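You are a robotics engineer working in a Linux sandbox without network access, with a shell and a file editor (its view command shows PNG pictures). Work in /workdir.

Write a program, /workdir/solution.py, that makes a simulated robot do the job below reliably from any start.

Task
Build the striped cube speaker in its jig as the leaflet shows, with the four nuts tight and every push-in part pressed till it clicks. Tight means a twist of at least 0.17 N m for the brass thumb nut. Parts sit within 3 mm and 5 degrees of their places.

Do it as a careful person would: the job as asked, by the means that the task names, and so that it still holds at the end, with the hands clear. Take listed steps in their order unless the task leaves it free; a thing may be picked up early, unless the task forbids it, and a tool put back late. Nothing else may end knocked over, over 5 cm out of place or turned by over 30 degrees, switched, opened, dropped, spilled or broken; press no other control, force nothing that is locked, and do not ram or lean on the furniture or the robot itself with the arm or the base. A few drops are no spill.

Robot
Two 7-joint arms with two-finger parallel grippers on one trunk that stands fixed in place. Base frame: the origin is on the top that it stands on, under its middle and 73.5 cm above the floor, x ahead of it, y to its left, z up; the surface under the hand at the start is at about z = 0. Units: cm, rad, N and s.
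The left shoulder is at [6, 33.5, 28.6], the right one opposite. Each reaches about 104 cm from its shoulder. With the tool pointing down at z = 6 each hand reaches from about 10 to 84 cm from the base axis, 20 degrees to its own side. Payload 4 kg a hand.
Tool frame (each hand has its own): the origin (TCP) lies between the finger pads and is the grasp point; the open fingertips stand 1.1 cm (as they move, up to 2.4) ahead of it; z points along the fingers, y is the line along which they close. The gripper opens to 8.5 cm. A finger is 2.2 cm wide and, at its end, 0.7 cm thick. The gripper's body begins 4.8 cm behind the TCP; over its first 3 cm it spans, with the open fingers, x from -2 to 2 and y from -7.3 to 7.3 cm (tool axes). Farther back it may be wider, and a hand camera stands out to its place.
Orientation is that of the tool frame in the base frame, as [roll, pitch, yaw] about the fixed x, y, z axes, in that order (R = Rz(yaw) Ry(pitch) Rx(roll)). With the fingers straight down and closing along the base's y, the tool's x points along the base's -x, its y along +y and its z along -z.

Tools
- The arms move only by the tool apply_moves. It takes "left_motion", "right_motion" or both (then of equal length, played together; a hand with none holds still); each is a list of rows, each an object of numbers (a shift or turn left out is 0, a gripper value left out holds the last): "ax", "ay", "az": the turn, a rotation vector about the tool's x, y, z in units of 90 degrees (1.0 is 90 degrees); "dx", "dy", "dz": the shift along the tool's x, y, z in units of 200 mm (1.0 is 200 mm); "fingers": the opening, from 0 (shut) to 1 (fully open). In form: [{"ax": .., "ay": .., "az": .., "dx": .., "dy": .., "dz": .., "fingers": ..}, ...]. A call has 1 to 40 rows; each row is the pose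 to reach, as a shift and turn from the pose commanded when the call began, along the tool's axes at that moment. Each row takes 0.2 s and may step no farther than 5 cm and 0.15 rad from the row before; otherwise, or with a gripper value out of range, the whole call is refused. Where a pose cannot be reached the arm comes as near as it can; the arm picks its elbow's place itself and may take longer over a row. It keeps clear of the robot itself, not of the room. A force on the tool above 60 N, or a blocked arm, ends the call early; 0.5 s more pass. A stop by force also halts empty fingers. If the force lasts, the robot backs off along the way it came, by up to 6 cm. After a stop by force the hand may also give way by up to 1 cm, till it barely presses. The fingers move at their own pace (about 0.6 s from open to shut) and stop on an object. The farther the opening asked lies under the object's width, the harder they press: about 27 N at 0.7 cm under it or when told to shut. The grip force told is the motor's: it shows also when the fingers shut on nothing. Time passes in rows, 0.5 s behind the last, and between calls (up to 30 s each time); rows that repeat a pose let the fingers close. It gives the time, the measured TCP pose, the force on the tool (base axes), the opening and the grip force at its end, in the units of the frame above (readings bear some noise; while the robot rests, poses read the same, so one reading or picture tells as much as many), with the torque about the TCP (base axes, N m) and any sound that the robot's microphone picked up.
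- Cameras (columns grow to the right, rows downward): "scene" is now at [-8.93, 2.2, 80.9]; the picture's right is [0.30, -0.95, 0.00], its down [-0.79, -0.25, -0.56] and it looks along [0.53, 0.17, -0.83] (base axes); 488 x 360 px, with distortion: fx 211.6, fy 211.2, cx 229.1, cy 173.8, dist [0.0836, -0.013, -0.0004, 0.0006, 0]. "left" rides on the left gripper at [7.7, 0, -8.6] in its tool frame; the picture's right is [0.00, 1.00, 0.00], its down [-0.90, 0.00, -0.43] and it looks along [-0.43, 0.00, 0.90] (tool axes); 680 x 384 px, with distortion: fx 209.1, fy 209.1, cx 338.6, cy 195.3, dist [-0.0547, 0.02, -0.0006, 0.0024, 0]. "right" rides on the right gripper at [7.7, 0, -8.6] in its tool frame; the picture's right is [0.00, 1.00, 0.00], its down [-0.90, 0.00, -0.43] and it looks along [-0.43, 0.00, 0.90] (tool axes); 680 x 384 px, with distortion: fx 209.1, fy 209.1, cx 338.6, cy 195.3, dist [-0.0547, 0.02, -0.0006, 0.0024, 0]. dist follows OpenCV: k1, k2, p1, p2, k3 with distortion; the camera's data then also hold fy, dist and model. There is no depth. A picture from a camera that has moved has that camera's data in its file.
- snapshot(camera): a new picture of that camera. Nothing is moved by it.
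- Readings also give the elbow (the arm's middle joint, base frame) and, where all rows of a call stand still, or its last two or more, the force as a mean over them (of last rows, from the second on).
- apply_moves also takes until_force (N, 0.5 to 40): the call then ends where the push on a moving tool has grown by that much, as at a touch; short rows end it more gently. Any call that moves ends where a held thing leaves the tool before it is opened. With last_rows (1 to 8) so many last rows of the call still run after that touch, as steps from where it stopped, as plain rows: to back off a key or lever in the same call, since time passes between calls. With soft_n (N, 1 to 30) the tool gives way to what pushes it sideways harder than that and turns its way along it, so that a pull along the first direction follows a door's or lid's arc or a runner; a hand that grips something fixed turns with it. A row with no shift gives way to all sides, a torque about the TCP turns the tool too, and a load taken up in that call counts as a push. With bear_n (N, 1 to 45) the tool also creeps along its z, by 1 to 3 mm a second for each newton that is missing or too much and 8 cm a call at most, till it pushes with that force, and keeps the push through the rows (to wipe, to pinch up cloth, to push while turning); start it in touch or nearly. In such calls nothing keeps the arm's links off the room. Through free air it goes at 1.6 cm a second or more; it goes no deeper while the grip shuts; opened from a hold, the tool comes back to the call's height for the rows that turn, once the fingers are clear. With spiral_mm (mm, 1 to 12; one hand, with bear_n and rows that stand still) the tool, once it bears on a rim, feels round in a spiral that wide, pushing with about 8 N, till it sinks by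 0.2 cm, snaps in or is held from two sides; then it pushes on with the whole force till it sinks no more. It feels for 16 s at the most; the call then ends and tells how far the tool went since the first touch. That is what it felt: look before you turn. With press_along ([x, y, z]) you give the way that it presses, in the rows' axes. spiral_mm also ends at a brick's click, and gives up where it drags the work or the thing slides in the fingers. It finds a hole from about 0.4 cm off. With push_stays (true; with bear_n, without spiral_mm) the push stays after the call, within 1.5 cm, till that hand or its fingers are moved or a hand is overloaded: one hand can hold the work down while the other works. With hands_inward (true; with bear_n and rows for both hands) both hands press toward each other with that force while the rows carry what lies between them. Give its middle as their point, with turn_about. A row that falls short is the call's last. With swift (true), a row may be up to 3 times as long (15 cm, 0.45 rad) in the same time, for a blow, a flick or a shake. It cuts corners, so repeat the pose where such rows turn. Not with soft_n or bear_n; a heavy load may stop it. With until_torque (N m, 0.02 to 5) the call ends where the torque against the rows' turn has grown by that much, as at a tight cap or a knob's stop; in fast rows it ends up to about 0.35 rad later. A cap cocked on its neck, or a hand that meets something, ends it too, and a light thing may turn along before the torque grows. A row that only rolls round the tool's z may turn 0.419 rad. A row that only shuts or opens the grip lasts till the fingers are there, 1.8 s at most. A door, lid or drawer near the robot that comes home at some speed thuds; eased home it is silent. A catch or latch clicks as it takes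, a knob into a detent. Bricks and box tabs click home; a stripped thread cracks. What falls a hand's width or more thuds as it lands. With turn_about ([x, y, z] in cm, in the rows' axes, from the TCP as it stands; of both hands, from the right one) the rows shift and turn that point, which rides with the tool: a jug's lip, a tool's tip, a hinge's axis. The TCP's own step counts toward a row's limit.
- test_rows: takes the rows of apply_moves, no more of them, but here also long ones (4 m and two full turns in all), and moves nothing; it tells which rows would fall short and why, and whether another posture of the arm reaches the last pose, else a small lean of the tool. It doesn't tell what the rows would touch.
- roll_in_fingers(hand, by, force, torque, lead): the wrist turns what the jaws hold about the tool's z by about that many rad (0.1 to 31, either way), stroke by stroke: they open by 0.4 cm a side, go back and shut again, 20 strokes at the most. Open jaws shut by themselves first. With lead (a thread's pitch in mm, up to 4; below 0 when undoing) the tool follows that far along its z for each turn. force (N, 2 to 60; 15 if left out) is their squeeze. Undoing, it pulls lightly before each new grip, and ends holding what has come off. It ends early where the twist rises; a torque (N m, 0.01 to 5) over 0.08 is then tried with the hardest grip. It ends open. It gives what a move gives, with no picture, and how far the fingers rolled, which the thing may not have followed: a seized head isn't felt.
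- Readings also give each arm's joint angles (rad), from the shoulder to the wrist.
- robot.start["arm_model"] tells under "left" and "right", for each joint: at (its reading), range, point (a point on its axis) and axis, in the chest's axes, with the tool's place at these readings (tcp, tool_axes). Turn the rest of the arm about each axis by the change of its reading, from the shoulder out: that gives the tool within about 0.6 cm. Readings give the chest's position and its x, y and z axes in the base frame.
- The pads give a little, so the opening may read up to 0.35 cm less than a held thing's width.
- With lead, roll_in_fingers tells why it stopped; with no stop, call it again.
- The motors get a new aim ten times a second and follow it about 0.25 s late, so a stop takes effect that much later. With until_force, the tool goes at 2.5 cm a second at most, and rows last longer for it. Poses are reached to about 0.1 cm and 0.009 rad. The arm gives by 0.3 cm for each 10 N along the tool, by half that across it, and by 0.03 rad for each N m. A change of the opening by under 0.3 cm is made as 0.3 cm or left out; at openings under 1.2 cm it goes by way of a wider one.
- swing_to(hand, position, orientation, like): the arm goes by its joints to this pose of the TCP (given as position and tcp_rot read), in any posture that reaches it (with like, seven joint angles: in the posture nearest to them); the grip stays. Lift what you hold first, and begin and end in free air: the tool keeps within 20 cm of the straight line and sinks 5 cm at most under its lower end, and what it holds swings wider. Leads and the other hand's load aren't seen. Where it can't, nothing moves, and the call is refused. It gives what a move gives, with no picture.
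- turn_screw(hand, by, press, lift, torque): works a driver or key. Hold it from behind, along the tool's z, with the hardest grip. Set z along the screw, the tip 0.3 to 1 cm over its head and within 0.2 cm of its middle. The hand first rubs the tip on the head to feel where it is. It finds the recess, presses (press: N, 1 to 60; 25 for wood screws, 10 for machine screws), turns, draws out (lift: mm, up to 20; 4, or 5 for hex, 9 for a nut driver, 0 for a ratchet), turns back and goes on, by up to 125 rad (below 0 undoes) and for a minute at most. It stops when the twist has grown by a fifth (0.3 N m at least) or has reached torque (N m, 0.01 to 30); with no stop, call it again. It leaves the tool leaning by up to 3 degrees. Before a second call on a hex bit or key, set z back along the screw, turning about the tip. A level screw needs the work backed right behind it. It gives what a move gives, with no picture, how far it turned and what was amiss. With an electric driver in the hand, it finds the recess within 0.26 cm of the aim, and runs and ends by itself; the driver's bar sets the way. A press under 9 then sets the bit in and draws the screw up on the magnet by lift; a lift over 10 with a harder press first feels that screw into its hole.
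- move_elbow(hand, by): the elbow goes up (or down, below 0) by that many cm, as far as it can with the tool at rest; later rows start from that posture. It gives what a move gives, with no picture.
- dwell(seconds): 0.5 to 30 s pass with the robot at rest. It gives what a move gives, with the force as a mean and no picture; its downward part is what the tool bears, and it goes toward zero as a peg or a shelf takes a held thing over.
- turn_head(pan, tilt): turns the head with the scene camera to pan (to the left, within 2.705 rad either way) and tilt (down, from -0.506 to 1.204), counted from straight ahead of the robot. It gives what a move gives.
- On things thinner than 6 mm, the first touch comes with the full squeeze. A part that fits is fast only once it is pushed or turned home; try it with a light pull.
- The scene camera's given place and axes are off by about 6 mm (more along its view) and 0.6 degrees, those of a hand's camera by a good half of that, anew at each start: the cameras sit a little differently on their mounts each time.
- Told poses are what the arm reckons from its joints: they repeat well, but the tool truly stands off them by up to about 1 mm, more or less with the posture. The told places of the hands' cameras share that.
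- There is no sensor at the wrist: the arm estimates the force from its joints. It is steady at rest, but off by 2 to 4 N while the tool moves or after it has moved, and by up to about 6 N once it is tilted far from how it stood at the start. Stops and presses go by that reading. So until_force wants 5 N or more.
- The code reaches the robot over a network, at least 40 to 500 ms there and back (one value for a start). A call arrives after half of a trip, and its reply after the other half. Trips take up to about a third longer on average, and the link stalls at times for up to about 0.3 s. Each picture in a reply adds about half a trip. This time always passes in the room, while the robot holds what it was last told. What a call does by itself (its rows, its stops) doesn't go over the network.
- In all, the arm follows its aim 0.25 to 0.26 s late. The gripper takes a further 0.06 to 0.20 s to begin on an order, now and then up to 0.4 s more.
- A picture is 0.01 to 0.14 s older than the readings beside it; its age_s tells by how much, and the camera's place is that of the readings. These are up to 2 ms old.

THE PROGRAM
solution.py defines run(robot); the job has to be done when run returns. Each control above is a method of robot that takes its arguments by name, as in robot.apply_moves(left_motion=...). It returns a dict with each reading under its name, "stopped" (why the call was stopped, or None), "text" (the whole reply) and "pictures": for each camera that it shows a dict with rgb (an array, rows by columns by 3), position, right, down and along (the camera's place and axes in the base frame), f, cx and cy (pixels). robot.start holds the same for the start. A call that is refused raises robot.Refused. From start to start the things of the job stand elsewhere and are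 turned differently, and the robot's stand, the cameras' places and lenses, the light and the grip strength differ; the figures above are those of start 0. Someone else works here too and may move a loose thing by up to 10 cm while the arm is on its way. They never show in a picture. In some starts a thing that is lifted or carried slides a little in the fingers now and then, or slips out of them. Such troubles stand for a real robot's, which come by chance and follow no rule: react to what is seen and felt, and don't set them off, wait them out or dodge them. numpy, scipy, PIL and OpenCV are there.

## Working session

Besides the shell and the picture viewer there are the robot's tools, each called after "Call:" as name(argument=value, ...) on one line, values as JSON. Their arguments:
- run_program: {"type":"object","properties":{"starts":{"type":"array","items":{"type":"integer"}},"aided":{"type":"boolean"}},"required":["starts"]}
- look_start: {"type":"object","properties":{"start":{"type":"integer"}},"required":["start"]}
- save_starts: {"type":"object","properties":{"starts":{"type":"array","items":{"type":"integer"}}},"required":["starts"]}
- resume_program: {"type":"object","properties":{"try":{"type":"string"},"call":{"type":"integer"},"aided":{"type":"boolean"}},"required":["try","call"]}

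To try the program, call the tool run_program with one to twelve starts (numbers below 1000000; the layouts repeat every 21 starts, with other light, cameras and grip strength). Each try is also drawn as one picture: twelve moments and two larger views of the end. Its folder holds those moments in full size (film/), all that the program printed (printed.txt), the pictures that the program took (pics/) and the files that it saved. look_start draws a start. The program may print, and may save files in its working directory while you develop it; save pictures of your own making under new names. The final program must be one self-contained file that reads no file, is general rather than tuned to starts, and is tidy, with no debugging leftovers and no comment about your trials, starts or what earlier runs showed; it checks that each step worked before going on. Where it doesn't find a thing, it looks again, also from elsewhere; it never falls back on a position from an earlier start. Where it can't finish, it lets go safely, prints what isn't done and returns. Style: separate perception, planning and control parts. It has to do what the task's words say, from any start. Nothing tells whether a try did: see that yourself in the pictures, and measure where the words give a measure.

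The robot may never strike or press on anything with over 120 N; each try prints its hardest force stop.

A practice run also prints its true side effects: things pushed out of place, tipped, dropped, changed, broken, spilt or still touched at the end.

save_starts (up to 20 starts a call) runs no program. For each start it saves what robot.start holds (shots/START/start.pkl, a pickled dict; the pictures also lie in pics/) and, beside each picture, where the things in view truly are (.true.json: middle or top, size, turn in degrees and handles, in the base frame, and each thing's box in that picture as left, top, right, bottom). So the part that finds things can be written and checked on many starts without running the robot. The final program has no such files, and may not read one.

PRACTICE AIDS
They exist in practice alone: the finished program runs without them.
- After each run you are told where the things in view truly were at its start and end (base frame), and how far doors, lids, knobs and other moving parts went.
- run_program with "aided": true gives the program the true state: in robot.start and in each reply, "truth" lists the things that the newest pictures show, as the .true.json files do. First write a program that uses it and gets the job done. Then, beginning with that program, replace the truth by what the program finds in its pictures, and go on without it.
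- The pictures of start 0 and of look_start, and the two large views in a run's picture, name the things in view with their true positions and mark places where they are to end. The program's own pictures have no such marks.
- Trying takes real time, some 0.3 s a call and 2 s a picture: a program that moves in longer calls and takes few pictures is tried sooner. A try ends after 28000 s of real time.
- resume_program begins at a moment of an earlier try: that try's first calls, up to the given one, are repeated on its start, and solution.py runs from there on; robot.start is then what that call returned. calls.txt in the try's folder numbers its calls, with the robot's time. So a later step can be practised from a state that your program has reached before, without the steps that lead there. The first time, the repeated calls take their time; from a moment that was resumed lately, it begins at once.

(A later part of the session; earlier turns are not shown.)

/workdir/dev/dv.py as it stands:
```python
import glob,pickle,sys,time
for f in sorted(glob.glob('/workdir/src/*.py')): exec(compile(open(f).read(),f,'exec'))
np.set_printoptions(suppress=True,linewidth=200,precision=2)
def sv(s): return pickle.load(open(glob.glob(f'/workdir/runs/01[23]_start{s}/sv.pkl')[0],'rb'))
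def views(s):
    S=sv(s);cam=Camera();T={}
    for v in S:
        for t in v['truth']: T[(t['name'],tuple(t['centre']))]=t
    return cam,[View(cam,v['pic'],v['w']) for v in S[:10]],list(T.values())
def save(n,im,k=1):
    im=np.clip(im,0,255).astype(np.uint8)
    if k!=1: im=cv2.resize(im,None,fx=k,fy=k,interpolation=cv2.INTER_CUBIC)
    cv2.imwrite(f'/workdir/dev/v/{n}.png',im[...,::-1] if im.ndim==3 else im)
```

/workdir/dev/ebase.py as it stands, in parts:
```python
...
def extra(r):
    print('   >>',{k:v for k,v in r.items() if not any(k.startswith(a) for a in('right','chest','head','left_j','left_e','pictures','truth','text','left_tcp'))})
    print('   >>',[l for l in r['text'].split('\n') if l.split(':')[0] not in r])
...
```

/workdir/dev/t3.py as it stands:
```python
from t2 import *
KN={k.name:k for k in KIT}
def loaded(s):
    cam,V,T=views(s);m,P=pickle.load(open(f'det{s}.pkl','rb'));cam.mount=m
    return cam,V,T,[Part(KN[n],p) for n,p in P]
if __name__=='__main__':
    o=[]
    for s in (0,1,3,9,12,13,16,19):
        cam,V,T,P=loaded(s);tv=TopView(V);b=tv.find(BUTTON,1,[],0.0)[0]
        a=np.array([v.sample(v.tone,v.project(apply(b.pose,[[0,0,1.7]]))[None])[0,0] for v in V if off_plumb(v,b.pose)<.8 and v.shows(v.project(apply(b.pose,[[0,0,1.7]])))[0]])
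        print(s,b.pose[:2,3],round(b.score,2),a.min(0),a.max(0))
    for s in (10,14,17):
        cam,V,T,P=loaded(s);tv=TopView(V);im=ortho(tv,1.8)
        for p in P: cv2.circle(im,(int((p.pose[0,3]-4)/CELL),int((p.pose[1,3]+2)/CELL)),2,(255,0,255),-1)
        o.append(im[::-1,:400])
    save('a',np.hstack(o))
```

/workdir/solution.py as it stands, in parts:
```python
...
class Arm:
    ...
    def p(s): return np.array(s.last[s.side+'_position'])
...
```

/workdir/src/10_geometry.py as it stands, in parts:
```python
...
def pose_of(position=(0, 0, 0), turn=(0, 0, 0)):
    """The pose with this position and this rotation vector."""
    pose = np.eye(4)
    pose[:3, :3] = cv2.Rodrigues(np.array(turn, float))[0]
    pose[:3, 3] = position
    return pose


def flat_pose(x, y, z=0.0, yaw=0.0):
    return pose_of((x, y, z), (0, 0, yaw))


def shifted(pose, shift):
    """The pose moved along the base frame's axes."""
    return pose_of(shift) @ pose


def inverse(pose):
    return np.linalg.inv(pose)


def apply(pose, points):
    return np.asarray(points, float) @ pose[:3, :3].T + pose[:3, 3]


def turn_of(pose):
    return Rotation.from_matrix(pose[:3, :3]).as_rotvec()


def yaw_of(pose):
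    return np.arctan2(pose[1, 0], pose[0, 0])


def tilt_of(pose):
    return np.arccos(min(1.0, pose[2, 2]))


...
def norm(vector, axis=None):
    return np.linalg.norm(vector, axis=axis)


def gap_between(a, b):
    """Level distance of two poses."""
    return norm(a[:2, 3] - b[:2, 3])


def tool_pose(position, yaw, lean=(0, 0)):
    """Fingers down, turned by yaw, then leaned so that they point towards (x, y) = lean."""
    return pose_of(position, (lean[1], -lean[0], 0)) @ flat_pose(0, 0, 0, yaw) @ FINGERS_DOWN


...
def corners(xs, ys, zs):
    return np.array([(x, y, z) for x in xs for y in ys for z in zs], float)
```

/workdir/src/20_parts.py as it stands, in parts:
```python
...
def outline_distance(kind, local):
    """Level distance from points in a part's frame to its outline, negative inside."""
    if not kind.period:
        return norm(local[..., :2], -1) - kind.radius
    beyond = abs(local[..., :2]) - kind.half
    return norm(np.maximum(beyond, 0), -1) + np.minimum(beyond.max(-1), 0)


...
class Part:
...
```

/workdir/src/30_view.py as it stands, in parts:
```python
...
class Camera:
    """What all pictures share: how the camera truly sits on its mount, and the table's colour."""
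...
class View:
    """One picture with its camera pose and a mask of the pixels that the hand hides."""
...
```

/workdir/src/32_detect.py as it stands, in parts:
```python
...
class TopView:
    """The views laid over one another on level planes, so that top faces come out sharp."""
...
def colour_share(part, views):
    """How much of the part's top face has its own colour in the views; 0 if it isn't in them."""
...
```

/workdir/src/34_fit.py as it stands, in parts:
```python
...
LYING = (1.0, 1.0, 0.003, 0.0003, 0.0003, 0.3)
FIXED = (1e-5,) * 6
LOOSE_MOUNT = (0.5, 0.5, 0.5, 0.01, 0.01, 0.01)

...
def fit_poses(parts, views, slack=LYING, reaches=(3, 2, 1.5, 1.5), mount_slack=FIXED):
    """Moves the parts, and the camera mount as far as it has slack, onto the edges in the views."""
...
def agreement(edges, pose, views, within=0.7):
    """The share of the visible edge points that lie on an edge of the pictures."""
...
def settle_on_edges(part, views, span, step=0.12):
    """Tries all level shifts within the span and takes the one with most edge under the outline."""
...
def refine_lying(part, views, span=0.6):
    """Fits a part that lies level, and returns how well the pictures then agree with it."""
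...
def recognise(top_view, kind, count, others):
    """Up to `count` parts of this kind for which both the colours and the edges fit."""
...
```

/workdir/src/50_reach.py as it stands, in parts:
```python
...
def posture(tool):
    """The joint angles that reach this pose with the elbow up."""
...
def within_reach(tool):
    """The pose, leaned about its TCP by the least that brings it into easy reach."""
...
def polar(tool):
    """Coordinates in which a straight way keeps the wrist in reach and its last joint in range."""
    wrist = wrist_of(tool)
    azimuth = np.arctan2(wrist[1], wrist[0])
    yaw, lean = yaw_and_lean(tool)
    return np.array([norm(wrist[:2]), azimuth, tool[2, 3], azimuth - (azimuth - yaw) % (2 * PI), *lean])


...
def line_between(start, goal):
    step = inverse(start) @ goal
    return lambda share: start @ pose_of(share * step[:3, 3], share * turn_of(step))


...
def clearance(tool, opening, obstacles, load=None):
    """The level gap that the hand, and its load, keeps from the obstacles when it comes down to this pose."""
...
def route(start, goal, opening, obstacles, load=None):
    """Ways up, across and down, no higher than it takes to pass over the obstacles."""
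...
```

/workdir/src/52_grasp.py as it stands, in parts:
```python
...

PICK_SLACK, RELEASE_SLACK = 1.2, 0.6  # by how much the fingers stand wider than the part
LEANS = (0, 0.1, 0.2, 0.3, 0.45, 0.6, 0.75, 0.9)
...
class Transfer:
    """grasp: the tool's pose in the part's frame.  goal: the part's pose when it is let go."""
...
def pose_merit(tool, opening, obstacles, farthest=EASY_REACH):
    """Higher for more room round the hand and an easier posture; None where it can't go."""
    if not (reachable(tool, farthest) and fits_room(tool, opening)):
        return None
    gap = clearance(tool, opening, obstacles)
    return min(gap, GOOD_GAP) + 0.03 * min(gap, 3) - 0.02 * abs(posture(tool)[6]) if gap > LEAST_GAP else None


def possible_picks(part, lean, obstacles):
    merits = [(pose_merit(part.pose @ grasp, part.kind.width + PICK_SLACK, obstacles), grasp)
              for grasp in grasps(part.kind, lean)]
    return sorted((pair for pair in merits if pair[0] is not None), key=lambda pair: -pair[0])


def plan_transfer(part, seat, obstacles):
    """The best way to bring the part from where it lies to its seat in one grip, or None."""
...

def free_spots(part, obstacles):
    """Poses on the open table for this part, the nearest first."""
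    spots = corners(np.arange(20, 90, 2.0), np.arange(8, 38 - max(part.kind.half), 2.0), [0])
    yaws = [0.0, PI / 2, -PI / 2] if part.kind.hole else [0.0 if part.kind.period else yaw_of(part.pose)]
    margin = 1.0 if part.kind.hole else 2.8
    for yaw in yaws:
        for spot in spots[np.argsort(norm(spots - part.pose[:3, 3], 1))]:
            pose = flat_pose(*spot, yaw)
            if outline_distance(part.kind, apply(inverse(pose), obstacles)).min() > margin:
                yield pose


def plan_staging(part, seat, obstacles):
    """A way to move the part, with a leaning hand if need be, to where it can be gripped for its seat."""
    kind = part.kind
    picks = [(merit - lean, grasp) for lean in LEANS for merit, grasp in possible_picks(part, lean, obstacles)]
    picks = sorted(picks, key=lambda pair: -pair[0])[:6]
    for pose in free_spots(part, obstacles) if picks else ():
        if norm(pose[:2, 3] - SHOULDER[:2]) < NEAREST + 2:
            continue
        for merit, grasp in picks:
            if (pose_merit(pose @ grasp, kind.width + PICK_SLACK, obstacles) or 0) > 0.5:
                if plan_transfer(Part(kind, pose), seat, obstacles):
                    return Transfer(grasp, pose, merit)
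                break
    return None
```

```bash
cd /workdir && python - <<'EOF'
s=open('/workdir/src/52_grasp.py').read()
s=s.replace("PICK_SLACK, RELEASE_SLACK = 1.2, 0.6","PICK_SLACK, RELEASE_SLACK = 1.2, 0.5")
s=s.replace("0.02 * abs(posture(tool)[6])","0.03 * abs(polar(tool)[3] + 2.6)")
s=s[:s.index('def free_spots')]+'''def free_spots(part, obstacles):
    """Poses on the open table for this part, the nearest first."""
    spots = corners(np.arange(20, 90, 2.0), np.arange(8, 35.1 - max(part.kind.half), 1.5), [0])
    spots = spots[norm(spots[:, :2] - SHOULDER[:2], 1) > NEAREST + 3]
    yaws = [0.0, PI / 2, -PI / 2] if part.kind.hole else [0.0 if part.kind.period else yaw_of(part.pose)]
    margin = 1.0 if part.kind.hole else 2.8
    for yaw in yaws:
        for spot in spots[np.argsort(norm(spots - part.pose[:3, 3], 1))]:
            pose = flat_pose(*spot, yaw)
            if outline_distance(part.kind, apply(inverse(pose), obstacles)).min() > margin:
                yield pose


def plan_staging(part, seat, obstacles):
    """A way to move the part, with a leaning hand if need be, to where it can be gripped for its seat."""
    kind, options = part.kind, []
    picks = [(merit - lean, grasp) for lean in LEANS for merit, grasp in possible_picks(part, lean, obstacles)]
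    picks = sorted(picks, key=lambda pair: -pair[0])[:6]
    for pose in free_spots(part, obstacles) if picks else ():
        for merit, grasp in picks:
            if (pose_merit(pose @ grasp, kind.width + PICK_SLACK, obstacles) or 0) > 0.5:
                onward = plan_transfer(Part(kind, pose), seat, obstacles)
                if onward:
                    options.append(Transfer(grasp, pose, merit + onward.merit - 0.01 * gap_between(pose, part.pose)))
                break
        if len(options) > (25 if kind.hole else 2):
            break
    return max(options, key=lambda option: option.merit, default=None)


def viewpoint(x, y, z, yaw, lean=(0, 0)):
    return within_reach(tool_pose((x, y, z), yaw, lean))


SURVEY = [(30, 24, 22, -PI / 2), (50, 24, 22, -PI / 2), (68, 22, 22, -PI / 2), (80, 20, 22, -PI, (0.5, 0)),
          (62, 18, 20, -PI), (52, 16, 19, -0.8), (45, 26, 19, -1.5 * PI), (42, 16, 19, -PI), (30, 12, 22, -PI / 2),
          (26, 20, 22, -PI), (24, 33, 18, -1.45 * PI)]


def viewpoints_round(pose):
    """Tool poses from which the camera looks down on this place and its surroundings."""
    x, y, z = pose[:3, 3]
    y, height = np.clip(y, 9, 40), max(18.5, z + 9)
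    return [viewpoint(max(x - 3, 20), y, height, -PI), viewpoint(max(x, 22), y + 1, height, -PI / 2)]
'''
open('/workdir/src/52_grasp.py','w').write(s)
s=open('/workdir/src/34_fit.py').read()
s=s.replace('''FIXED = (1e-5,) * 6
''','''FREE = (0.5, 0.5, 0.5, 0.1, 0.1, 0.1)
FIXED = (1e-5,) * 6
''')
open('/workdir/src/34_fit.py','w').write(s)
EOF
cat > src/40_scene.py <<'EOF'
# ======================================================================================
# Perception: what is known of the bench.
# ======================================================================================

PLATES = [kind for kind in KIT if kind.half[0] == HALF_PLATE]


class Scene:
    """built: the parts in the jig, from the base up.  loose: the others, the latest finds first."""

    def __init__(self):
        self.camera = Camera()
        self.built, self.loose = [], []

    @property
    def host(self):
        """The topmost plate in the jig, from which the next seat is measured."""
        return [part for part in self.built if part.kind in PLATES][-1]

    def seat(self, step):
        return self.host.pose @ pose_of(step.spot)

    def obstacles(self, without=None):
        return np.vstack([np.zeros((0, 3))] + [part.top for part in self.built + self.loose if part is not without])

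    def unbuilt(self, kind):
        return KIT[kind] - sum(part.kind is kind for part in self.built)

    def lying(self, kind):
        return [part for part in self.loose if part.kind is kind]

    def calibrate(self, views):
        """Finds the base and the plates, and fits the camera's mount to them.  False without a base."""
        top_view, plates = TopView(views), []
        for kind in PLATES:
            plates += top_view.find(kind, KIT[kind], plates, least=0.08)
        if len(plates) < 3 or plates[0].kind is not BASE:
            return False
        fit_poses(plates, views, reaches=(8, 6, 4, 3), mount_slack=LOOSE_MOUNT)
        plates = [part for part in plates if refine_lying(part, views) > 0.4 or part.kind is BASE]
        fit_poses(plates, views, reaches=(2, 1.5), mount_slack=LOOSE_MOUNT)
        self.built, self.loose = plates[:1], plates[1:]
        return agreement(BASE.edges, self.host.pose, views) > 0.4

    def discover(self, views, around=None, span=12):
        """Adds the parts that the views show where none was known."""
        region = (TABLE_X, TABLE_Y) if around is None else [(middle - span, middle + span) for middle in around[:2, 3]]
        top_view = TopView(views, *region)
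        for kind in KIT:
            if self.unbuilt(kind):
                self.loose[:0] = recognise(top_view, kind, self.unbuilt(kind), self.built + self.loose)

    def confirm(self, part, views):
        """Refits a loose part; forgets it if the views don't show it there."""
        trial = Part(part.kind, part.pose)
        settle_on_edges(trial, views, 0.7)
        fit_poses([trial], views)
        if is_shown(trial, views):
            part.pose = trial.pose
        else:
            self.loose.remove(part)
        return part in self.loose

    def add_built(self, part):
        self.built.append(part)
        if not self.unbuilt(part.kind):
            self.loose = [other for other in self.loose if other.kind is not part.kind]


def is_shown(part, views):
    return agreement(part.kind.edges, part.pose, views) > 0.45 and colour_share(part, views) > 0.3


def refit(part, views, slack, reaches=(5, 3, 2, 1.5)):
    """A copy of the part, moved onto the edges in the views."""
    copy = Part(part.kind, part.pose)
    fit_poses([copy], views, slack, reaches)
    return copy


def misfit(part, seat):
    """How far the part is from its seat: sideways, upward and in tilt."""
    local = inverse(seat) @ part.pose
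    spots = np.array([(x, y, 0) for x, y in ROD_SPOTS]) if part.kind.hole else part.kind.outline * bool(part.kind.period)
    return norm((apply(local, spots) - spots)[:, :2], 1).max(), local[2, 3], tilt_of(local)
EOF
cat > src/60_arm.py <<'EOF'
# ======================================================================================
# Control: the arm's moves.
# ======================================================================================

ROW_SHIFT, ROW_TURN, ROWS_PER_CALL = 3.0, 0.09, 21
TOUCH = 6.0  # N


class Setback(Exception):
    """A step didn't go as planned, and is to be taken up afresh."""


def sample_way(way, row_shift=ROW_SHIFT):
    """Poses along a way, one for each row, that start and end gently."""
    marks = [way(share) for share in np.linspace(0, 1, 13)]
    steps = [inverse(before) @ after for before, after in zip(marks, marks[1:])]
    rows = 12 * max(max(norm(step[:3, 3]) / row_shift, norm(turn_of(step)) / ROW_TURN) for step in steps)
    if rows < 0.003:
        return []
    shares = np.linspace(0, 1, int(np.ceil(rows)) + 1)[1:]
    return [way(share * share * (3 - 2 * share)) for share in shares]


class Arm:
    def __init__(self, robot, side):
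        self.robot, self.side, self.reply = robot, side, robot.start
        self.sounds = []

    def reading(self, name):
        return self.reply[f"{self.side}_{name}"]

    @property
    def pose(self):
        return pose_of(self.reading("position"), Rotation.from_euler("xyz", self.reading("tcp_rot")).as_rotvec())

    @property
    def opening(self):
        return self.reading("opening")

    def call(self, control, **arguments):
        """Calls one of the robot's controls, and tells why it was stopped, if it was."""
        try:
            self.reply = getattr(self.robot, control)(**arguments)
        except self.robot.Refused as refusal:
            raise Setback(f"the robot refused a move: {refusal}") from refusal
        self.sounds.append(str(self.reply.get("heard") or ""))
        return self.reply["stopped"]

    def play(self, poses, opening=None, **options):
        """Moves through the poses; tells why it stopped short, if it did."""
        start = self.pose
        for first in range(0, len(poses), ROWS_PER_CALL):
            batch, rows = poses[first:first + ROWS_PER_CALL], []
            for pose in batch:
                step = inverse(start) @ pose
                values = [*step[:3, 3] / 20, *turn_of(step) / (PI / 2)]
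                rows.append(dict(zip(("dx", "dy", "dz", "ax", "ay", "az"), map(float, values))))
                if opening is not None:
                    rows[-1]["fingers"] = float(np.clip(opening / FULL_OPENING, 0, 1))
            stopped = self.call("apply_moves", **{f"{self.side}_motion": rows}, **options)
            if stopped:
                return stopped
            start = batch[-1]
        return None

    def follow(self, ways, opening=None, row_shift=ROW_SHIFT):
        """A move through free space."""
        poses = [pose for way in ways for pose in sample_way(way, row_shift)] or [self.pose]
        stopped = self.play(poses + poses[-1:], opening)
        if stopped:
            raise Setback(f"a move was {stopped}")

    def move_straight(self, goal, opening=None, row_shift=ROW_SHIFT):
        self.follow([line_between(self.pose, goal)], opening, row_shift)

    def rise(self, height, row_shift=ROW_SHIFT):
        self.move_straight(shifted(self.pose, height * UP), None, row_shift)

    def feel(self, goal, row_shift=0.45):
        """Moves straight and slowly towards the goal; True if it touched something on the way."""
        way = line_between(self.pose, goal)
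        count = int(np.ceil(norm((goal - self.pose)[:3, 3]) / row_shift + 1e-6))
        return bool(self.play([way(share) for share in np.linspace(0, 1, count + 1)[1:]], until_force=TOUCH))

    def set_fingers(self, opening):
        self.play([self.pose], opening)

    def bear_down(self, force, rows=5, **options):
        down = -self.pose[2, :3]
        return self.play([self.pose] * rows, bear_n=force, press_along=down.tolist(), **options)

    def swing(self, goal, like):
        orientation = Rotation.from_matrix(goal[:3, :3]).as_euler("xyz")
        self.call("swing_to", hand=self.side, position=goal[:3, 3].tolist(), orientation=orientation.tolist(),
                  like=[float(angle) for angle in like])

    def lift_elbow(self):
        """The elbow sags sideways over many moves; this brings it back up."""
        if abs(self.reading("joint angles")[2]) > 0.3:
            self.call("move_elbow", hand=self.side, by=15.0)

    def heard_click(self):
        return any(word in sound for sound in self.sounds for word in ("snap", "click"))
EOF
cat > src/70_hand.py <<'EOF'
# ======================================================================================
# Control: looking, taking and putting, each checked by sight and touch.
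# ======================================================================================

LOOK_BACK = 6.5  # how far the hand stands back from a grasp to look at the part
HELD_SMALL = (0.3, 0.05, 0.02, 0.003, 0.003, 0.1)


class Handler:
    """The left arm at work on the scene.  held: the part in the fingers; grasp: the tool's pose in its frame."""

    def __init__(self, robot, scene):
        self.robot, self.scene = robot, scene
        self.arm = Arm(robot, "left")
        self.held = self.grasp = None

    def look(self):
        picture = self.robot.snapshot(camera="left")["pictures"]["left"]
        return View(self.scene.camera, picture, self.arm.opening)

    def travel(self, goal, opening=None):
        load = None
        if self.held:
            outline = self.held.kind.outline[::3]
            load = apply(inverse(self.grasp), np.vstack([outline, outline + self.held.kind.height * UP]))
        widest = max(self.arm.opening, opening or 0)
        self.arm.follow(route(self.arm.pose, goal, widest, self.scene.obstacles(), load), opening)
        self.check_hold()

    def look_from(self, viewpoints):
        views = []
        for tool in viewpoints:
            self.travel(tool)
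            views.append(self.look())
        return views

    def survey(self):
        return self.look_from(viewpoint(*place) for place in SURVEY)

    def check_hold(self):
        if self.held and self.arm.opening < self.held.kind.width - 0.7:
            lost, self.held = self.held, None
            raise Setback(f"the {lost.kind.name} slipped out of the fingers")

    def take(self, part, grasp):
        """Looks at the part from close by, grips it, and measures how it sits in the fingers."""
        kind, scene = part.kind, self.scene
        self.travel(within_reach(part.pose @ grasp @ pose_of((0, 0, -LOOK_BACK))), kind.width + PICK_SLACK)
        self.arm.lift_elbow()
        views = [self.look()]
        found = scene.confirm(part, views)
        scene.discover(views, part.pose)
        if not found:
            raise Setback(f"the {kind.name} isn't where it was")
        tool = part.pose @ grasp
        if clearance(tool, kind.width + PICK_SLACK, scene.obstacles(part)) < 0:
            raise Setback(f"something lies in the way at the {kind.name}")
        self.arm.move_straight(tool @ pose_of((0, 0, -min(kind.height + 0.8, 4.5))))
        if self.arm.feel(tool) and norm((self.arm.pose - tool)[:3, 3]) > 0.3:
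            raise Setback(f"the fingers met something on the way to the {kind.name}")
        self.arm.set_fingers(kind.width - 0.4 if kind is FELT else 0)
        if not -0.6 < self.arm.opening - kind.width < 0.45:
            self.arm.set_fingers(kind.width + PICK_SLACK)
            raise Setback(f"the fingers didn't close on the {kind.name}")
        view = self.look()
        between = view.tool @ inverse(grasp)
        squared = flat_pose(*between[:2, 3], part.pose[2, 3], yaw_of(between))
        gripped = refit(Part(kind, squared), [view], LYING)
        scene.loose.remove(part)
        self.held, self.grasp = gripped, inverse(gripped.pose) @ view.tool
        dbg('take', kind.name, 'off', (inverse(self.grasp) - inverse(grasp))[:3, 3], 'agree', agreement(kind.edges, gripped.pose, [view]), 'w', self.arm.opening, truth_of(gripped))  #dbg
        self.arm.rise(1.5, row_shift=0.8)
        self.check_hold()

    def measure_hold(self):
        """Where the held part is now, by a new picture."""
        view = self.look()
        expected = Part(self.held.kind, view.tool @ inverse(self.grasp))
        self.held = refit(expected, [view], FREE if expected.kind.hole else (0.3, 0.3, 0.03, 0.003, 0.003, 0.1))
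        self.grasp = inverse(self.held.pose) @ view.tool
        d = inverse(expected.pose) @ self.held.pose  #dbg
        dbg('hold', 'moved', d[:3, 3], turn_of(d) * 100, 'agree', agreement(self.held.kind.edges, self.held.pose, [view]), truth_of(self.held))  #dbg
        if not is_shown(self.held, [view]):
            raise Setback(f"the {self.held.kind.name} doesn't sit in the fingers as it should")
        return view

    def line_up(self, goal, tolerance):
        """Brings the held part to this pose, by looking and correcting."""
        for _ in range(5):
            view = self.measure_hold()
            sideways, upward, tilt = misfit(self.held, goal)
            dbg('  misfit', sideways, upward, tilt)  #dbg
            if sideways < tolerance and abs(upward) < 0.2 and tilt < 0.02:
                return
            self.arm.move_straight(goal @ self.grasp @ inverse(view.tool) @ self.arm.pose, row_shift=1.0)
            self.check_hold()

    def height_over(self, pose):
        return (self.arm.pose @ inverse(self.grasp))[2, 3] - pose[2, 3]

    def lower_to(self, z_pose, beyond=0.0):
        """Feels straight down till the held part is level with this pose; tells how high it stayed."""
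        self.arm.feel(shifted(self.arm.pose, -(self.height_over(z_pose) + beyond) * UP))
        self.check_hold()
        return self.height_over(z_pose)

    def let_go(self, slack=RELEASE_SLACK):
        """Opens the fingers and draws them back; gives the part as it was left."""
        part = Part(self.held.kind, self.arm.pose @ inverse(self.grasp))
        self.held = None
        self.arm.set_fingers(max(self.arm.opening, part.kind.width) + slack)
        self.arm.move_straight(self.arm.pose @ pose_of((0, 0, -min(part.kind.height + 0.6, 3))), row_shift=1.0)
        return part

    def put_down(self, pose):
        """Sets the held part on the table."""
        self.travel(shifted(pose, 1.0 * UP) @ self.grasp)
        self.lower_to(pose, beyond=0.15)
        part = self.let_go(PICK_SLACK)
        part.pose = flat_pose(*part.pose[:2, 3], 0, yaw_of(part.pose))
        self.scene.loose.insert(0, part)
EOF
cat > src/80_job.py <<'EOF'
# ======================================================================================
# The job.
# ======================================================================================

ATTEMPTS = 8
PARKED = tool_pose((35, -35, 42), PI / 2), (0, -0.05, 0, 1.55, 0, 1.65, -1.5)


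class Builder(Handler):
    def prepare(self):
        """Clears the right arm away and surveys the bench."""
        other = Arm(self.robot, "right")
        other.rise(PARKED[0][2, 3] - other.pose[2, 3])
        other.swing(*PARKED)
        first = viewpoint(*SURVEY[0])
        self.arm.swing(first, posture(first))
        views = self.survey()
        if not self.scene.calibrate(views):
            raise Setback("the jig wasn't found")
        self.scene.discover(views)
        dbg('survey', [(p.kind.name, p.pose[:2, 3].round(1).tolist()) for p in self.scene.built + self.scene.loose])  #dbg

    def find(self, kind, last_seen):
        """A loose part of this kind, looking about if none is known."""
        if not self.scene.lying(kind) and last_seen is not None:
            self.scene.discover(self.look_from(viewpoints_round(last_seen)), last_seen, 20)
        if not self.scene.lying(kind):
            self.scene.discover(self.survey())
        if not self.scene.lying(kind):
            raise Setback(f"no {kind.name} was found")
        return min(self.scene.lying(kind), key=lambda part: max(0, abs(norm(part.pose[:2, 3] - SHOULDER[:2]) - 48) - 18))

    def fetch(self, step):
        """Takes a part for this step in a grip that suits its seat; gives the pose in which to let go of it."""
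        for _ in range(3):
            part = self.find(step.kind, self.last_seen)
            self.last_seen = part.pose
            seat, obstacles = self.scene.seat(step), self.scene.obstacles(part)
            transfer = plan_transfer(part, seat, obstacles)
            if transfer:
                self.take(part, transfer.grasp)
                return transfer.goal
            staging = plan_staging(part, seat, obstacles)
            if not staging:
                break
            self.take(part, staging.grasp)
            self.put_down(staging.goal)
        raise Setback(f"no way to grip the {step.kind.name} was found")

    def insert(self, step, goal):
        seat = self.scene.seat(step)
        hover = shifted(goal, (seat[2, 3] + step.entry + 0.4 - goal[2, 3]) * UP)
        self.travel(shifted(hover, 0.8 * UP) @ self.grasp)
        self.line_up(hover, 0.06 if step.kind.hole else 0.04)
        self.arm.sounds.clear()
        gap = self.lower_to(goal, beyond=0.0 if step.kind.hole else 0.3)
        dbg('  lowered', gap, self.arm.reply['stopped'])  #dbg
        if step.kind.hole:
            if gap > 0.4:
                self.arm.rise(1.0)
                raise Setback(f"the {step.kind.name} caught on the rods")
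        elif step.fixing == "screwed":
            self.screw(goal)
        else:
            if gap > step.entry - 0.2:
                self.arm.bear_down(20 if step.fixing == "pushed" else 8, spiral_mm=3)
                dbg('  spiral', self.height_over(goal), self.arm.reply['stopped'], self.arm.sounds)  #dbg
            for force in (12, 20, 30) if step.fixing == "pushed" else ():
                if not self.arm.heard_click():
                    self.arm.bear_down(force)
                    dbg('  bear', force, self.height_over(goal), self.arm.reply['stopped'], self.arm.sounds)  #dbg
        return self.let_go()

    def screw(self, goal):
        for _ in range(3):
            stopped = self.arm.call("roll_in_fingers", hand="left", by=31.0, force=15.0, torque=0.25, lead=1.0)
            dbg('  roll', self.height_over(goal), stopped, self.arm.reply['text'][-300:])  #dbg
            if stopped:
                break

    def inspect(self, step, part):
        seat = self.scene.seat(step)
        views = self.look_from(viewpoints_round(self.scene.host.pose))
        level = flat_pose(*part.pose[:2, 3], seat[2, 3], yaw_of(part.pose))
        seen = refit(Part(part.kind, level), views, FREE)
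        dbg('inspect', part.kind.name, (seen.pose - seat)[:3, 3], tilt_of(seen.pose), 'agree', agreement(seen.kind.edges, seen.pose, views), colour_share(seen, views), truth_of(seen))  #dbg
        if not is_shown(seen, views):
            raise Setback(f"the {part.kind.name} isn't seen in its place")
        part.pose = level
        if part.kind.hole:
            part.pose = refit(part, views, LYING).pose
            part.pose = part.pose @ flat_pose(0, 0, 0, -PI / 2 * round((yaw_of(part.pose) - yaw_of(seat)) / (PI / 2)))
        else:
            self.scene.host.pose = refit(self.scene.host, views, LYING, (2, 1.5)).pose
        self.scene.add_built(part)

    def carry_out(self, step):
        self.last_seen = None
        for _ in range(ATTEMPTS):
            try:
                self.inspect(step, self.insert(step, self.fetch(step)))
                return True
            except Setback as setback:
                print(f"{step.kind.name}: {setback}")
                if self.held:
                    self.put_down(self.last_seen)
                else:
                    self.arm.move_straight(self.arm.pose @ pose_of((0, 0, -3)))
        return False


def run(robot):
    builder = Builder(robot, Scene())
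    builder.prepare()
    for step in LEAFLET:
        if not builder.carry_out(step):
            print("not done:", step.kind.name)
            return
EOF
cat > dev/hooks.py <<'EOF'
# ---- development hooks (stripped from the final program) ----
import pickle as _pk, traceback as _tb
_LOG = {'f': None, 't': 0, 'n': 0, 'truth': [], 'rec': []}
_NM={'driver board':'birch driver board','front plate':'walnut front plate','battery':'battery pack','amplifier':'amplifier module','cone driver':'white cone driver','thumb nut':'brass thumb nut','tweeter':'copper dome tweeter','knob':'aluminium knob','button':'power button','grille':'round grille'}
def _fmt(a):
    if isinstance(a, np.ndarray): return str(np.round(a, 2).tolist())
    if isinstance(a, float): return f'{a:.3f}'
    return str(a)
def dbg(*a):
    if _LOG['f']: _LOG['f'].write(f"{_LOG['n']:4d} {_LOG['t']:6.0f} " + ' '.join(map(_fmt, a)) + '\n'); _LOG['f'].flush()
def truth_of(part):
    c = apply(part.pose, [0, 0, {'front plate': 1.0, 'tweeter': .9}.get(part.kind.name, part.kind.height / 2)])
    T = [t for t in _LOG['truth'] if t['name'] == _NM.get(part.kind.name, part.kind.name)]
    if not T: return ''
    t = min(T, key=lambda t: norm(c - t['centre']))
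    return f"TRUTH-est {np.round(t['centre'] - c, 2).tolist()} yaw {t['yaw']} tilt {t['tilt']}"
class _Spy:
    def __init__(s, r): s.r = r; s.start = r.start; s.Refused = r.Refused
    def __getattr__(s, n):
        def f(**k):
            try: r = getattr(s.r, n)(**k)
            except s.r.Refused as e:
                _LOG['rec'].append((n, k, str(e))); dbg('   # REFUSED', n, e); raise
            _LOG['n'] += 1; _LOG['t'] = r.get('time', _LOG['t'])
            if r.get('truth'): _LOG['truth'] = r['truth']
            q = dict(r); q['pictures'] = {c: {a: b for a, b in p.items() if a != 'rgb'} for c, p in (r.get('pictures') or {}).items()}
            _LOG['rec'].append((n, k, q))
            if n != 'snapshot' and 'left_position' in r:
                o = {a: (len(b) if a.endswith('motion') else b) for a, b in k.items() if a not in ('press_along', 'like', 'hand', 'position', 'orientation')}
                dbg('   #', n[:5], *[f'{a[:7]}={b}' for a, b in o.items()], r['left_position'], 'w', r['left_opening'], 'F', r['left_contact_force'], 'T', r['left_torque'][2], 'q', np.array(r['left_joint angles']), r.get('heard') or '', (r['stopped'] or '')[:130])
            return r
        return f
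_run = run
def run(robot):
    global print
    _LOG.update(f=open('log.txt', 'w'), rec=[('start', {}, {k: v for k, v in robot.start.items() if k != 'pictures'})], n=0)
    import builtins
    print = lambda *a: (dbg('PRINT', *a), builtins.print(*[str(x)[:150] for x in a]))
    try: _run(_Spy(robot))
    except Exception: dbg(_tb.format_exc()); builtins.print(_tb.format_exc()[-500:])
    finally: _pk.dump(_LOG['rec'], open('rec.pkl', 'wb'))
EOF
cat > build.sh <<'EOF'
#!/bin/bash
# build.sh [final|extra.py]
cd /workdir
python - "$@" <<'PY'
import glob,sys
s='\n\n'.join(open(f).read() for f in sorted(glob.glob('src/*.py')))
if sys.argv[1:]==['final']: s=''.join(l for l in s.splitlines(True) if not l.rstrip().endswith('#dbg'))
else: s+=''.join('\n\n'+open(f).read() for f in sys.argv[1:])+'\n\n'+open('dev/hooks.py').read()
compile(s,'solution.py','exec');open('solution.py','w').write(s);print(len(s.splitlines()),'lines')
PY
EOF
chmod +x build.sh; ./build.sh; cd dev; echo 'def dbg(*a): pass
def truth_of(p): return ""' >> dv.py; python p1.py 0 1 2 3 4 5 6 7 8 9 > o1.txt & python p1.py 10 11 12 13 14 15 16 17 18 19 > o2.txt; wait; cat o1.txt o2.txt | sed 's/ stage//g; s/ y-[0-9.]*//g' | cut -c1-330
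```

```text
1327 lines
0 4 felt  (26,24) l0.10>(36,26,-0.0)|birch (95,34) l0.60>(82,29,0.0)|walnu (96,15) l0.75>(80,16,0.0)|knob (30,35) l0.10>(36,34,-0.0)|knob (26,29) l0.20>(34,28,0.0)|tweet (21,36) l0.45>(34,28,0.0)
1 4 felt  (26,23) l0.10>(34,28,0.0)|birch (90,32) l0.45>(82,28,0.0)|walnu (95,15) l0.75>(80,16,0.0)|thumb (28,30) l0.20>(34,28,0.0)|knob (18,22) l0.30>(26,12,0.0)|knob (20,27) l0.45>(32,22,0.0)|tweet (29,34) l0.10>(36,34,-0.0)
2 4 felt  (26,25) l0.10>(34,28,-0.0)|birch (92,32) l0.60>(82,26,0.0)|walnu (95,17) l0.75>(80,16,0.0)|thumb (28,32) l0.10>(34,28,-0.0)|knob (24,33) l0.30>(34,28,0.0)|knob (12,21) l0.60>(24,11,0.0)|tweet (22,26) l0.30>(32,22,-0.0)
3 3 felt  (28,27) l0.10>(34,24,-0.0)|birch (94,32) l0.60>(82,28,0.0)|walnu (100,16) l0.90>(82,23,0.0)|knob (26,32) l0.20>(34,28,0.0)|knob (20,20) l0.20>(26,12,0.0)|tweet (24,26) l0.20>(32,22,0.0)
4 4 birch (90,32) l0.45>(82,26,0.0)|walnu (94,16) l0.75>(80,16,0.0)|thumb (29,36) l0.10>(36,34,0.0)|knob (24,31) l0.30>(34,28,0.0)|knob (17,26) l0.45>(32,22,0.0)|tweet (25,37) l0.20>(36,34,0.0)
5 4 birch (92,35) l0.60>(82,29,0.0)|walnu (93,16) l0.75>(80,16,0.0)|thumb (27,30) l0.20>(34,28,0.0)|butto (62,22) l0.60>(64,24,-0.0)|knob (23,19) l0.10>(26,12,0.0)|knob (16,24) l0.45>(24,11,0.0)|grill (56,23) l0.20>(56,26,-0.0)
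6 4 felt  (27,25) l0.10>(40,28,0.0)|birch (90,36) l0.45>(82,29,0.0)|walnu (90,17) l0.60>(80,14,0.0)|thumb (28,30) l0.10>(34,28,0.0)|knob (28,36) l0.10>(36,34,-0.0)|knob (17,24) l0.45>(26,12,-0.0)|tweet (22,23) l0.20>(30,17,0.0)
7 4 ampli (39,23) l0.10>(62,32,0.0)|birch (90,33) l0.45>(82,28,0.0)|walnu (93,16) l0.60>(80,14,0.0)|thumb (27,35) l0.20>(36,34,0.0)|knob (26,29) l0.20>(34,28,0.0)|knob (21,22) l0.20>(30,17,0.0)|tweet (20,27) l0.45>(32,22,-0.0)
8 4 felt  (27,28) l0.20>(36,28,-0.0)|birch (91,31) l0.60>(82,26,0.0)|walnu (96,15) l0.75>(80,16,0.0)|knob (25,34) l0.30>(34,28,0.0)|knob (16,24) l0.45>(24,11,0.0)|tweet (21,27) l0.30>(32,22,-0.0)|grill (53,23) l0.20>(52,26,0.0)
9 4 felt  (27,24) l0.10>(38,30,-0.0)|birch (93,32) l0.60>(82,26,0.0)|walnu (95,16) l0.75>(80,16,0.0)|thumb (29,29) l0.10>(34,28,-0.0)|knob (31,34) l0.10>(36,34,-0.0)|knob (23,36) l0.30>(36,34,-0.0)|tweet (21,27) l0.30>(32,22,-0.0)
10 4 felt  (23,27) l0.30>(34,24,-0.0)|port  (30,28) l0.10>(34,24,0.0)|birch (94,33) l0.60>(82,28,0.0)|walnu (91,17) l0.60>(80,14,0.0)|knob (16,24) l0.45>(24,11,-0.0)|none|tweet (30,34) l0.10>(36,34,0.0)
11 4 felt  (24,24) l0.20>(32,22,-0.0)|birch (90,32) l0.45>(82,28,0.0)|walnu (93,16) l0.60>(80,14,0.0)|thumb (28,28) l0.10>(34,28,0.0)|knob (28,32) l0.10>(34,28,0.0)|knob (18,32) l0.45>(34,28,0.0)|tweet (17,23) l0.45>(24,11,0.0)
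12 4 batte (47,16) l0.45>(44,23,0.0)|birch (89,34) l0.45>(82,29,0.0)|walnu (95,16) l0.75>(80,16,0.0)|thumb (28,36) l0.10>(36,34,-0.0)|knob (23,29) l0.30>(34,28,-0.0)|knob (18,36) l0.45>(34,28,0.0)|tweet (22,23) l0.20>(30,17,-0.0)
13 3 birch (97,32) l0.75>(82,28,0.0)|walnu (93,16) l0.60>(82,22,0.0)|knob (28,29) l0.10>(34,28,0.0)|knob (22,24) l0.20>(32,22,0.0)
14 3 birch (90,22) l0.45>(82,28,0.0)|walnu (94,17) l0.75>(80,16,0.0)|thumb (31,34) l0.10>(36,34,-0.0)|knob (25,35) l0.20>(36,34,0.0)|none|tweet (21,27) l0.30>(32,22,-0.0)
15 3 birch (96,33) l0.75>(82,28,0.0)|walnu (97,18) l0.75>(82,23,0.0)|knob (30,30) l0.10>(34,28,-0.0)|knob (25,35) l0.20>(34,28,0.0)|tweet (30,35) l0.10>(36,34,-0.0)
16 3 felt  (27,32) l0.20>(34,28,-0.0)|birch (93,24) l0.60>(82,29,0.0)|walnu (95,18) l0.75>(80,16,0.0)|knob (17,21) l0.45>(24,11,0.0)|knob (16,35) l0.60>(34,28,-0.0)|tweet (20,25) l0.45>(32,22,0.0)
17 2 birch FAIL|birch FAIL|walnu (100,19) l0.90>(82,29,0.0)|knob (27,31) l0.20>(34,26,0.0)
18 4 birch (90,22) l0.45>(82,26,0.0)|walnu (94,16) l0.75>(80,16,0.0)|knob (22,30) l0.30>(36,30,0.0)|knob (20,26) l0.45>(32,20,0.0)|tweet (30,28) l0.10>(34,28,-0.0)|grill (54,23) l0.10>(54,26,-0.0)
19 4 felt  (29,28) l0.10>(34,28,-0.0)|birch (93,35) l0.60>(82,29,0.0)|walnu (93,17) l0.75>(80,16,0.0)|thumb (30,36) l0.10>(36,34,0.0)|knob (24,36) l0.30>(36,34,-0.0)|knob (21,26) l0.30>(32,22,0.0)|tweet (15,20) l0.45>(22,10,0.0)
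```

Call:
run_program(starts=[0,1,3], aided=true)

```text
start 0: the program ran to its end; ended at 594 s after 329 calls; force stops 0; side effects: none; picture: runs/014_start0/film.png
truly, at the start (base frame, cm): felt damper middle [26.2, 24.1, 2.0], turned -178.0 degrees; birch ring middle [95.4, 29.0, 1.0], turned 178.0 degrees; walnut ring middle [72.5, 30.3, 1.0], turned 172.0 degrees; birch ring middle [77.6, 8.9, 1.0], turned 178.0 degrees; walnut ring middle [95.5, 9.7, 1.0], turned 166.0 degrees; birch driver board middle [37.6, 12.0, 0.8], turned 170.0 degrees; white cone driver middle [61.0, 30.5, 1.8], turned 176.0 degrees; walnut front plate middle [17.6, 13.5, 1.0], turned -171.0 degrees; battery pack middle [45.1, 23.8, 1.1], turned -175.0 degrees; amplifier module middle [38.3, 24.5, 1.1], turned 168.0 degrees; port tube middle [31.0, 23.0, 2.4], turned 175.0 degrees; brass thumb nut middle [45.4, 33.5, 0.7], turned 152.0 degrees; brass thumb nut middle [40.3, 33.7, 0.7], turned -179.0 degrees; brass thumb nut middle [34.0, 33.1, 0.7], turned -164.0 degrees; brass thumb nut middle [30.6, 28.3, 0.7], turned -175.0 degrees; copper dome tweeter middle [20.0, 35.3, 0.9], turned -158.0 degrees
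truly, at the end (base frame, cm): birch ring middle [57.1, 12.0, 6.4], turned -180.0 degrees; walnut ring middle [57.1, 12.0, 4.5], turned -180.0 degrees; birch ring middle [57.1, 12.0, 2.6], turned 0.0 degrees; walnut ring middle [57.1, 12.0, 8.2], turned -180.0 degrees; birch driver board middle [57.1, 12.1, 10.0], turned 180.0 degrees; white cone driver middle [57.1, 12.0, 9.8], turned 148.0 degrees; walnut front plate middle [17.7, 13.3, 1.0], turned -171.0 degrees; brass thumb nut middle [45.4, 33.5, 0.7], turned 152.0 degrees; brass thumb nut middle [40.3, 33.7, 0.7], turned -179.0 degrees; brass thumb nut middle [34.0, 33.1, 0.7], turned -164.0 degrees; brass thumb nut middle [30.6, 28.3, 0.7], turned -175.0 degrees; copper dome tweeter middle [20.0, 35.3, 0.9], turned -158.0 degrees; aluminium knob middle [29.3, 35.3, 0.8], turned 173.0 degrees; aluminium knob middle [25.5, 28.3, 0.8], turned -150.0 degrees; round grille middle [53.3, 26.7, 0.6], turned 179.0 degrees; leaflet middle [36.1, -9.0, 13.3], turned 176.0 degrees
port tube: the port tube isn't where it was
driver board: the driver board isn't where it was
front plate: the front plate caught on the rods
front plate: a move was stopped in row 3 (left hand): the held thing left the tool; the commanded pose is now the measured one
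n carry_out
    self.put_down(self.last_seen)
    ~~~~~~~~~~~~~^^^^^^^^^^^^^^^^
  File "solution.py", line 1160, in put_down
    self.travel(shifted(pose, 1.0 * UP) @ self.grasp)
    ~~~~~~~~~~~^^^^^^^^^^^^^^^^^^^^^^^^^^^^^^^^^^^^^^
  File "solution.py", line 1071, in travel
    self.check_hold()
    ~~~~~~~~~~~~~~~^^
  File "solution.py", line 1086, in check_hold
    raise Setback(f"the {lost.kind.name} slipped out of the fingers")
<run_path>.Setback: the front plate slipped out of the fingers

start 1: the program ran to its end; ended at 135 s after 65 calls; force stops 0; side effects: none; picture: runs/014_start1/film.png
truly, at the start (base frame, cm): felt damper middle [25.5, 23.5, 2.0], turned 161.0 degrees; birch ring middle [92.1, 26.9, 1.0], turned -162.0 degrees; walnut ring middle [76.3, 29.6, 1.0], turned 175.0 degrees; birch ring middle [72.3, 10.8, 1.0], turned 169.0 degrees; walnut ring middle [94.6, 9.7, 1.0], turned 170.0 degrees; birch driver board middle [39.0, 12.6, 0.8], turned -174.0 degrees; white cone driver middle [63.3, 25.7, 1.8], turned 158.0 degrees; walnut front plate middle [17.0, 11.9, 1.0], turned 166.0 degrees; battery pack middle [43.8, 23.7, 1.1], turned 171.0 degrees; amplifier module middle [37.1, 26.0, 1.1], turned 175.0 degrees; port tube middle [31.4, 22.4, 2.4], turned 156.0 degrees; brass thumb nut middle [46.3, 36.0, 0.7], turned -174.0 degrees; brass thumb nut middle [39.3, 31.7, 0.7], turned -149.0 degrees; brass thumb nut middle [32.9, 36.4, 0.7], turned 179.0 degrees; brass thumb nut middle [27.8, 29.8, 0.7], turned 158.0 degrees; copper dome tweeter middle [28.6, 34.3, 0.9], turned -179.0 degrees
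truly, at the end (base frame, cm): felt damper middle [25.5, 23.5, 2.0], turned 161.0 degrees; birch ring middle [92.1, 26.9, 1.0], turned -162.0 degrees; walnut ring middle [76.3, 29.6, 1.0], turned 175.0 degrees; birch ring middle [72.3, 10.8, 1.0], turned 169.0 degrees; walnut ring middle [94.6, 9.7, 1.0], turned 170.0 degrees; birch driver board middle [39.0, 12.6, 0.8], turned -174.0 degrees; white cone driver middle [63.3, 25.7, 1.8], turned 158.0 degrees; walnut front plate middle [17.0, 11.9, 1.0], turned 166.0 degrees; battery pack middle [43.8, 23.7, 1.1], turned 171.0 degrees; amplifier module middle [54.4, 12.0, 2.1], turned -180.0 degrees; port tube middle [31.4, 22.4, 2.4], turned 156.0 degrees; brass thumb nut middle [46.3, 36.0, 0.7], turned -174.0 degrees; brass thumb nut middle [39.3, 31.7, 0.7], turned -149.0 degrees; brass thumb nut middle [32.9, 36.4, 0.7], turned 179.0 degrees; brass thumb nut middle [27.8, 29.8, 0.7], turned 158.0 degrees; copper dome tweeter middle [28.6, 34.3, 0.9], turned -179.0 degrees
battery: no way to grip the battery was found
battery: no way to grip the battery was found
battery: no way to grip the battery was found
battery: no way to grip the battery was found
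battery: no way to grip the battery was found
battery: no way to grip the battery was found
battery: no way to grip the battery was found
battery: no way to grip the battery was found
not done: battery

start 3: the program ran to its end; ended at 577 s after 335 calls; force stops 0; side effects: none; picture: runs/014_start3/film.png
truly, at the start (base frame, cm): felt damper middle [28.4, 26.8, 2.0], turned -180.0 degrees; birch ring middle [96.6, 26.7, 1.0], turned -164.0 degrees; walnut ring middle [80.5, 30.1, 1.0], turned 170.0 degrees; birch ring middle [79.8, 14.8, 1.0], turned 177.0 degrees; walnut ring middle [100.8, 10.6, 1.0], turned 176.0 degrees; birch driver board middle [43.8, 12.2, 0.8], turned 178.0 degrees; white cone driver middle [68.0, 28.1, 1.8], turned -176.0 degrees; walnut front plate middle [28.3, 10.0, 1.0], turned -161.0 degrees; battery pack middle [47.5, 24.8, 1.1], turned 178.0 degrees; amplifier module middle [42.8, 22.6, 1.1], turned -180.0 degrees; port tube middle [39.1, 26.1, 2.4], turned 167.0 degrees; brass thumb nut middle [48.7, 30.8, 0.7], turned -174.0 degrees; brass thumb nut middle [46.5, 36.4, 0.7], turned 175.0 degrees; brass thumb nut middle [41.0, 34.5, 0.7], turned -156.0 degrees; brass thumb nut middle [35.2, 32.7, 0.7], turned -149.0 degrees; copper dome tweeter middle [24.2, 25.4, 0.9], turned -168.0 degrees
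truly, at the end (base frame, cm): birch ring middle [62.0, 12.0, 6.3], turned 180.0 degrees; walnut ring middle [62.0, 12.0, 4.5], turned 180.0 degrees; birch ring middle [61.9, 12.0, 2.6], turned 180.0 degrees; walnut ring middle [62.0, 12.1, 8.2], turned 180.0 degrees; birch driver board middle [62.0, 12.1, 10.0], turned 180.0 degrees; white cone driver middle [62.0, 12.2, 9.8], turned 153.0 degrees; walnut front plate middle [62.0, 12.1, 11.8], turned 180.0 degrees; brass thumb nut middle [48.7, 30.8, 0.7], turned -174.0 degrees; brass thumb nut middle [46.5, 36.4, 0.7], turned 175.0 degrees; brass thumb nut middle [41.0, 34.5, 0.7], turned -156.0 degrees; brass thumb nut middle [35.2, 32.7, 0.7], turned -149.0 degrees; copper dome tweeter middle [24.2, 25.4, 0.9], turned -168.0 degrees; aluminium knob middle [20.0, 20.5, 0.8], turned -151.0 degrees; aluminium knob middle [26.2, 32.1, 0.8], turned -161.0 degrees; power button middle [58.3, 33.8, 0.7], turned 150.0 degrees; round grille middle [59.4, 26.2, 0.6], turned -171.0 degrees
port tube: the port tube isn't where it was
thumb nut: no way to grip the thumb nut was found
thumb nut: no way to grip the thumb nut was found
thumb nut: no way to grip the thumb nut was found
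thumb nut: no way to grip the thumb nut was found
thumb nut: no way to grip the thumb nut was found
thumb nut: no way to grip the thumb nut was found
thumb nut: no way to grip the thumb nut was found
thumb nut: no way to grip the thumb nut was found
not done: thumb nut
```

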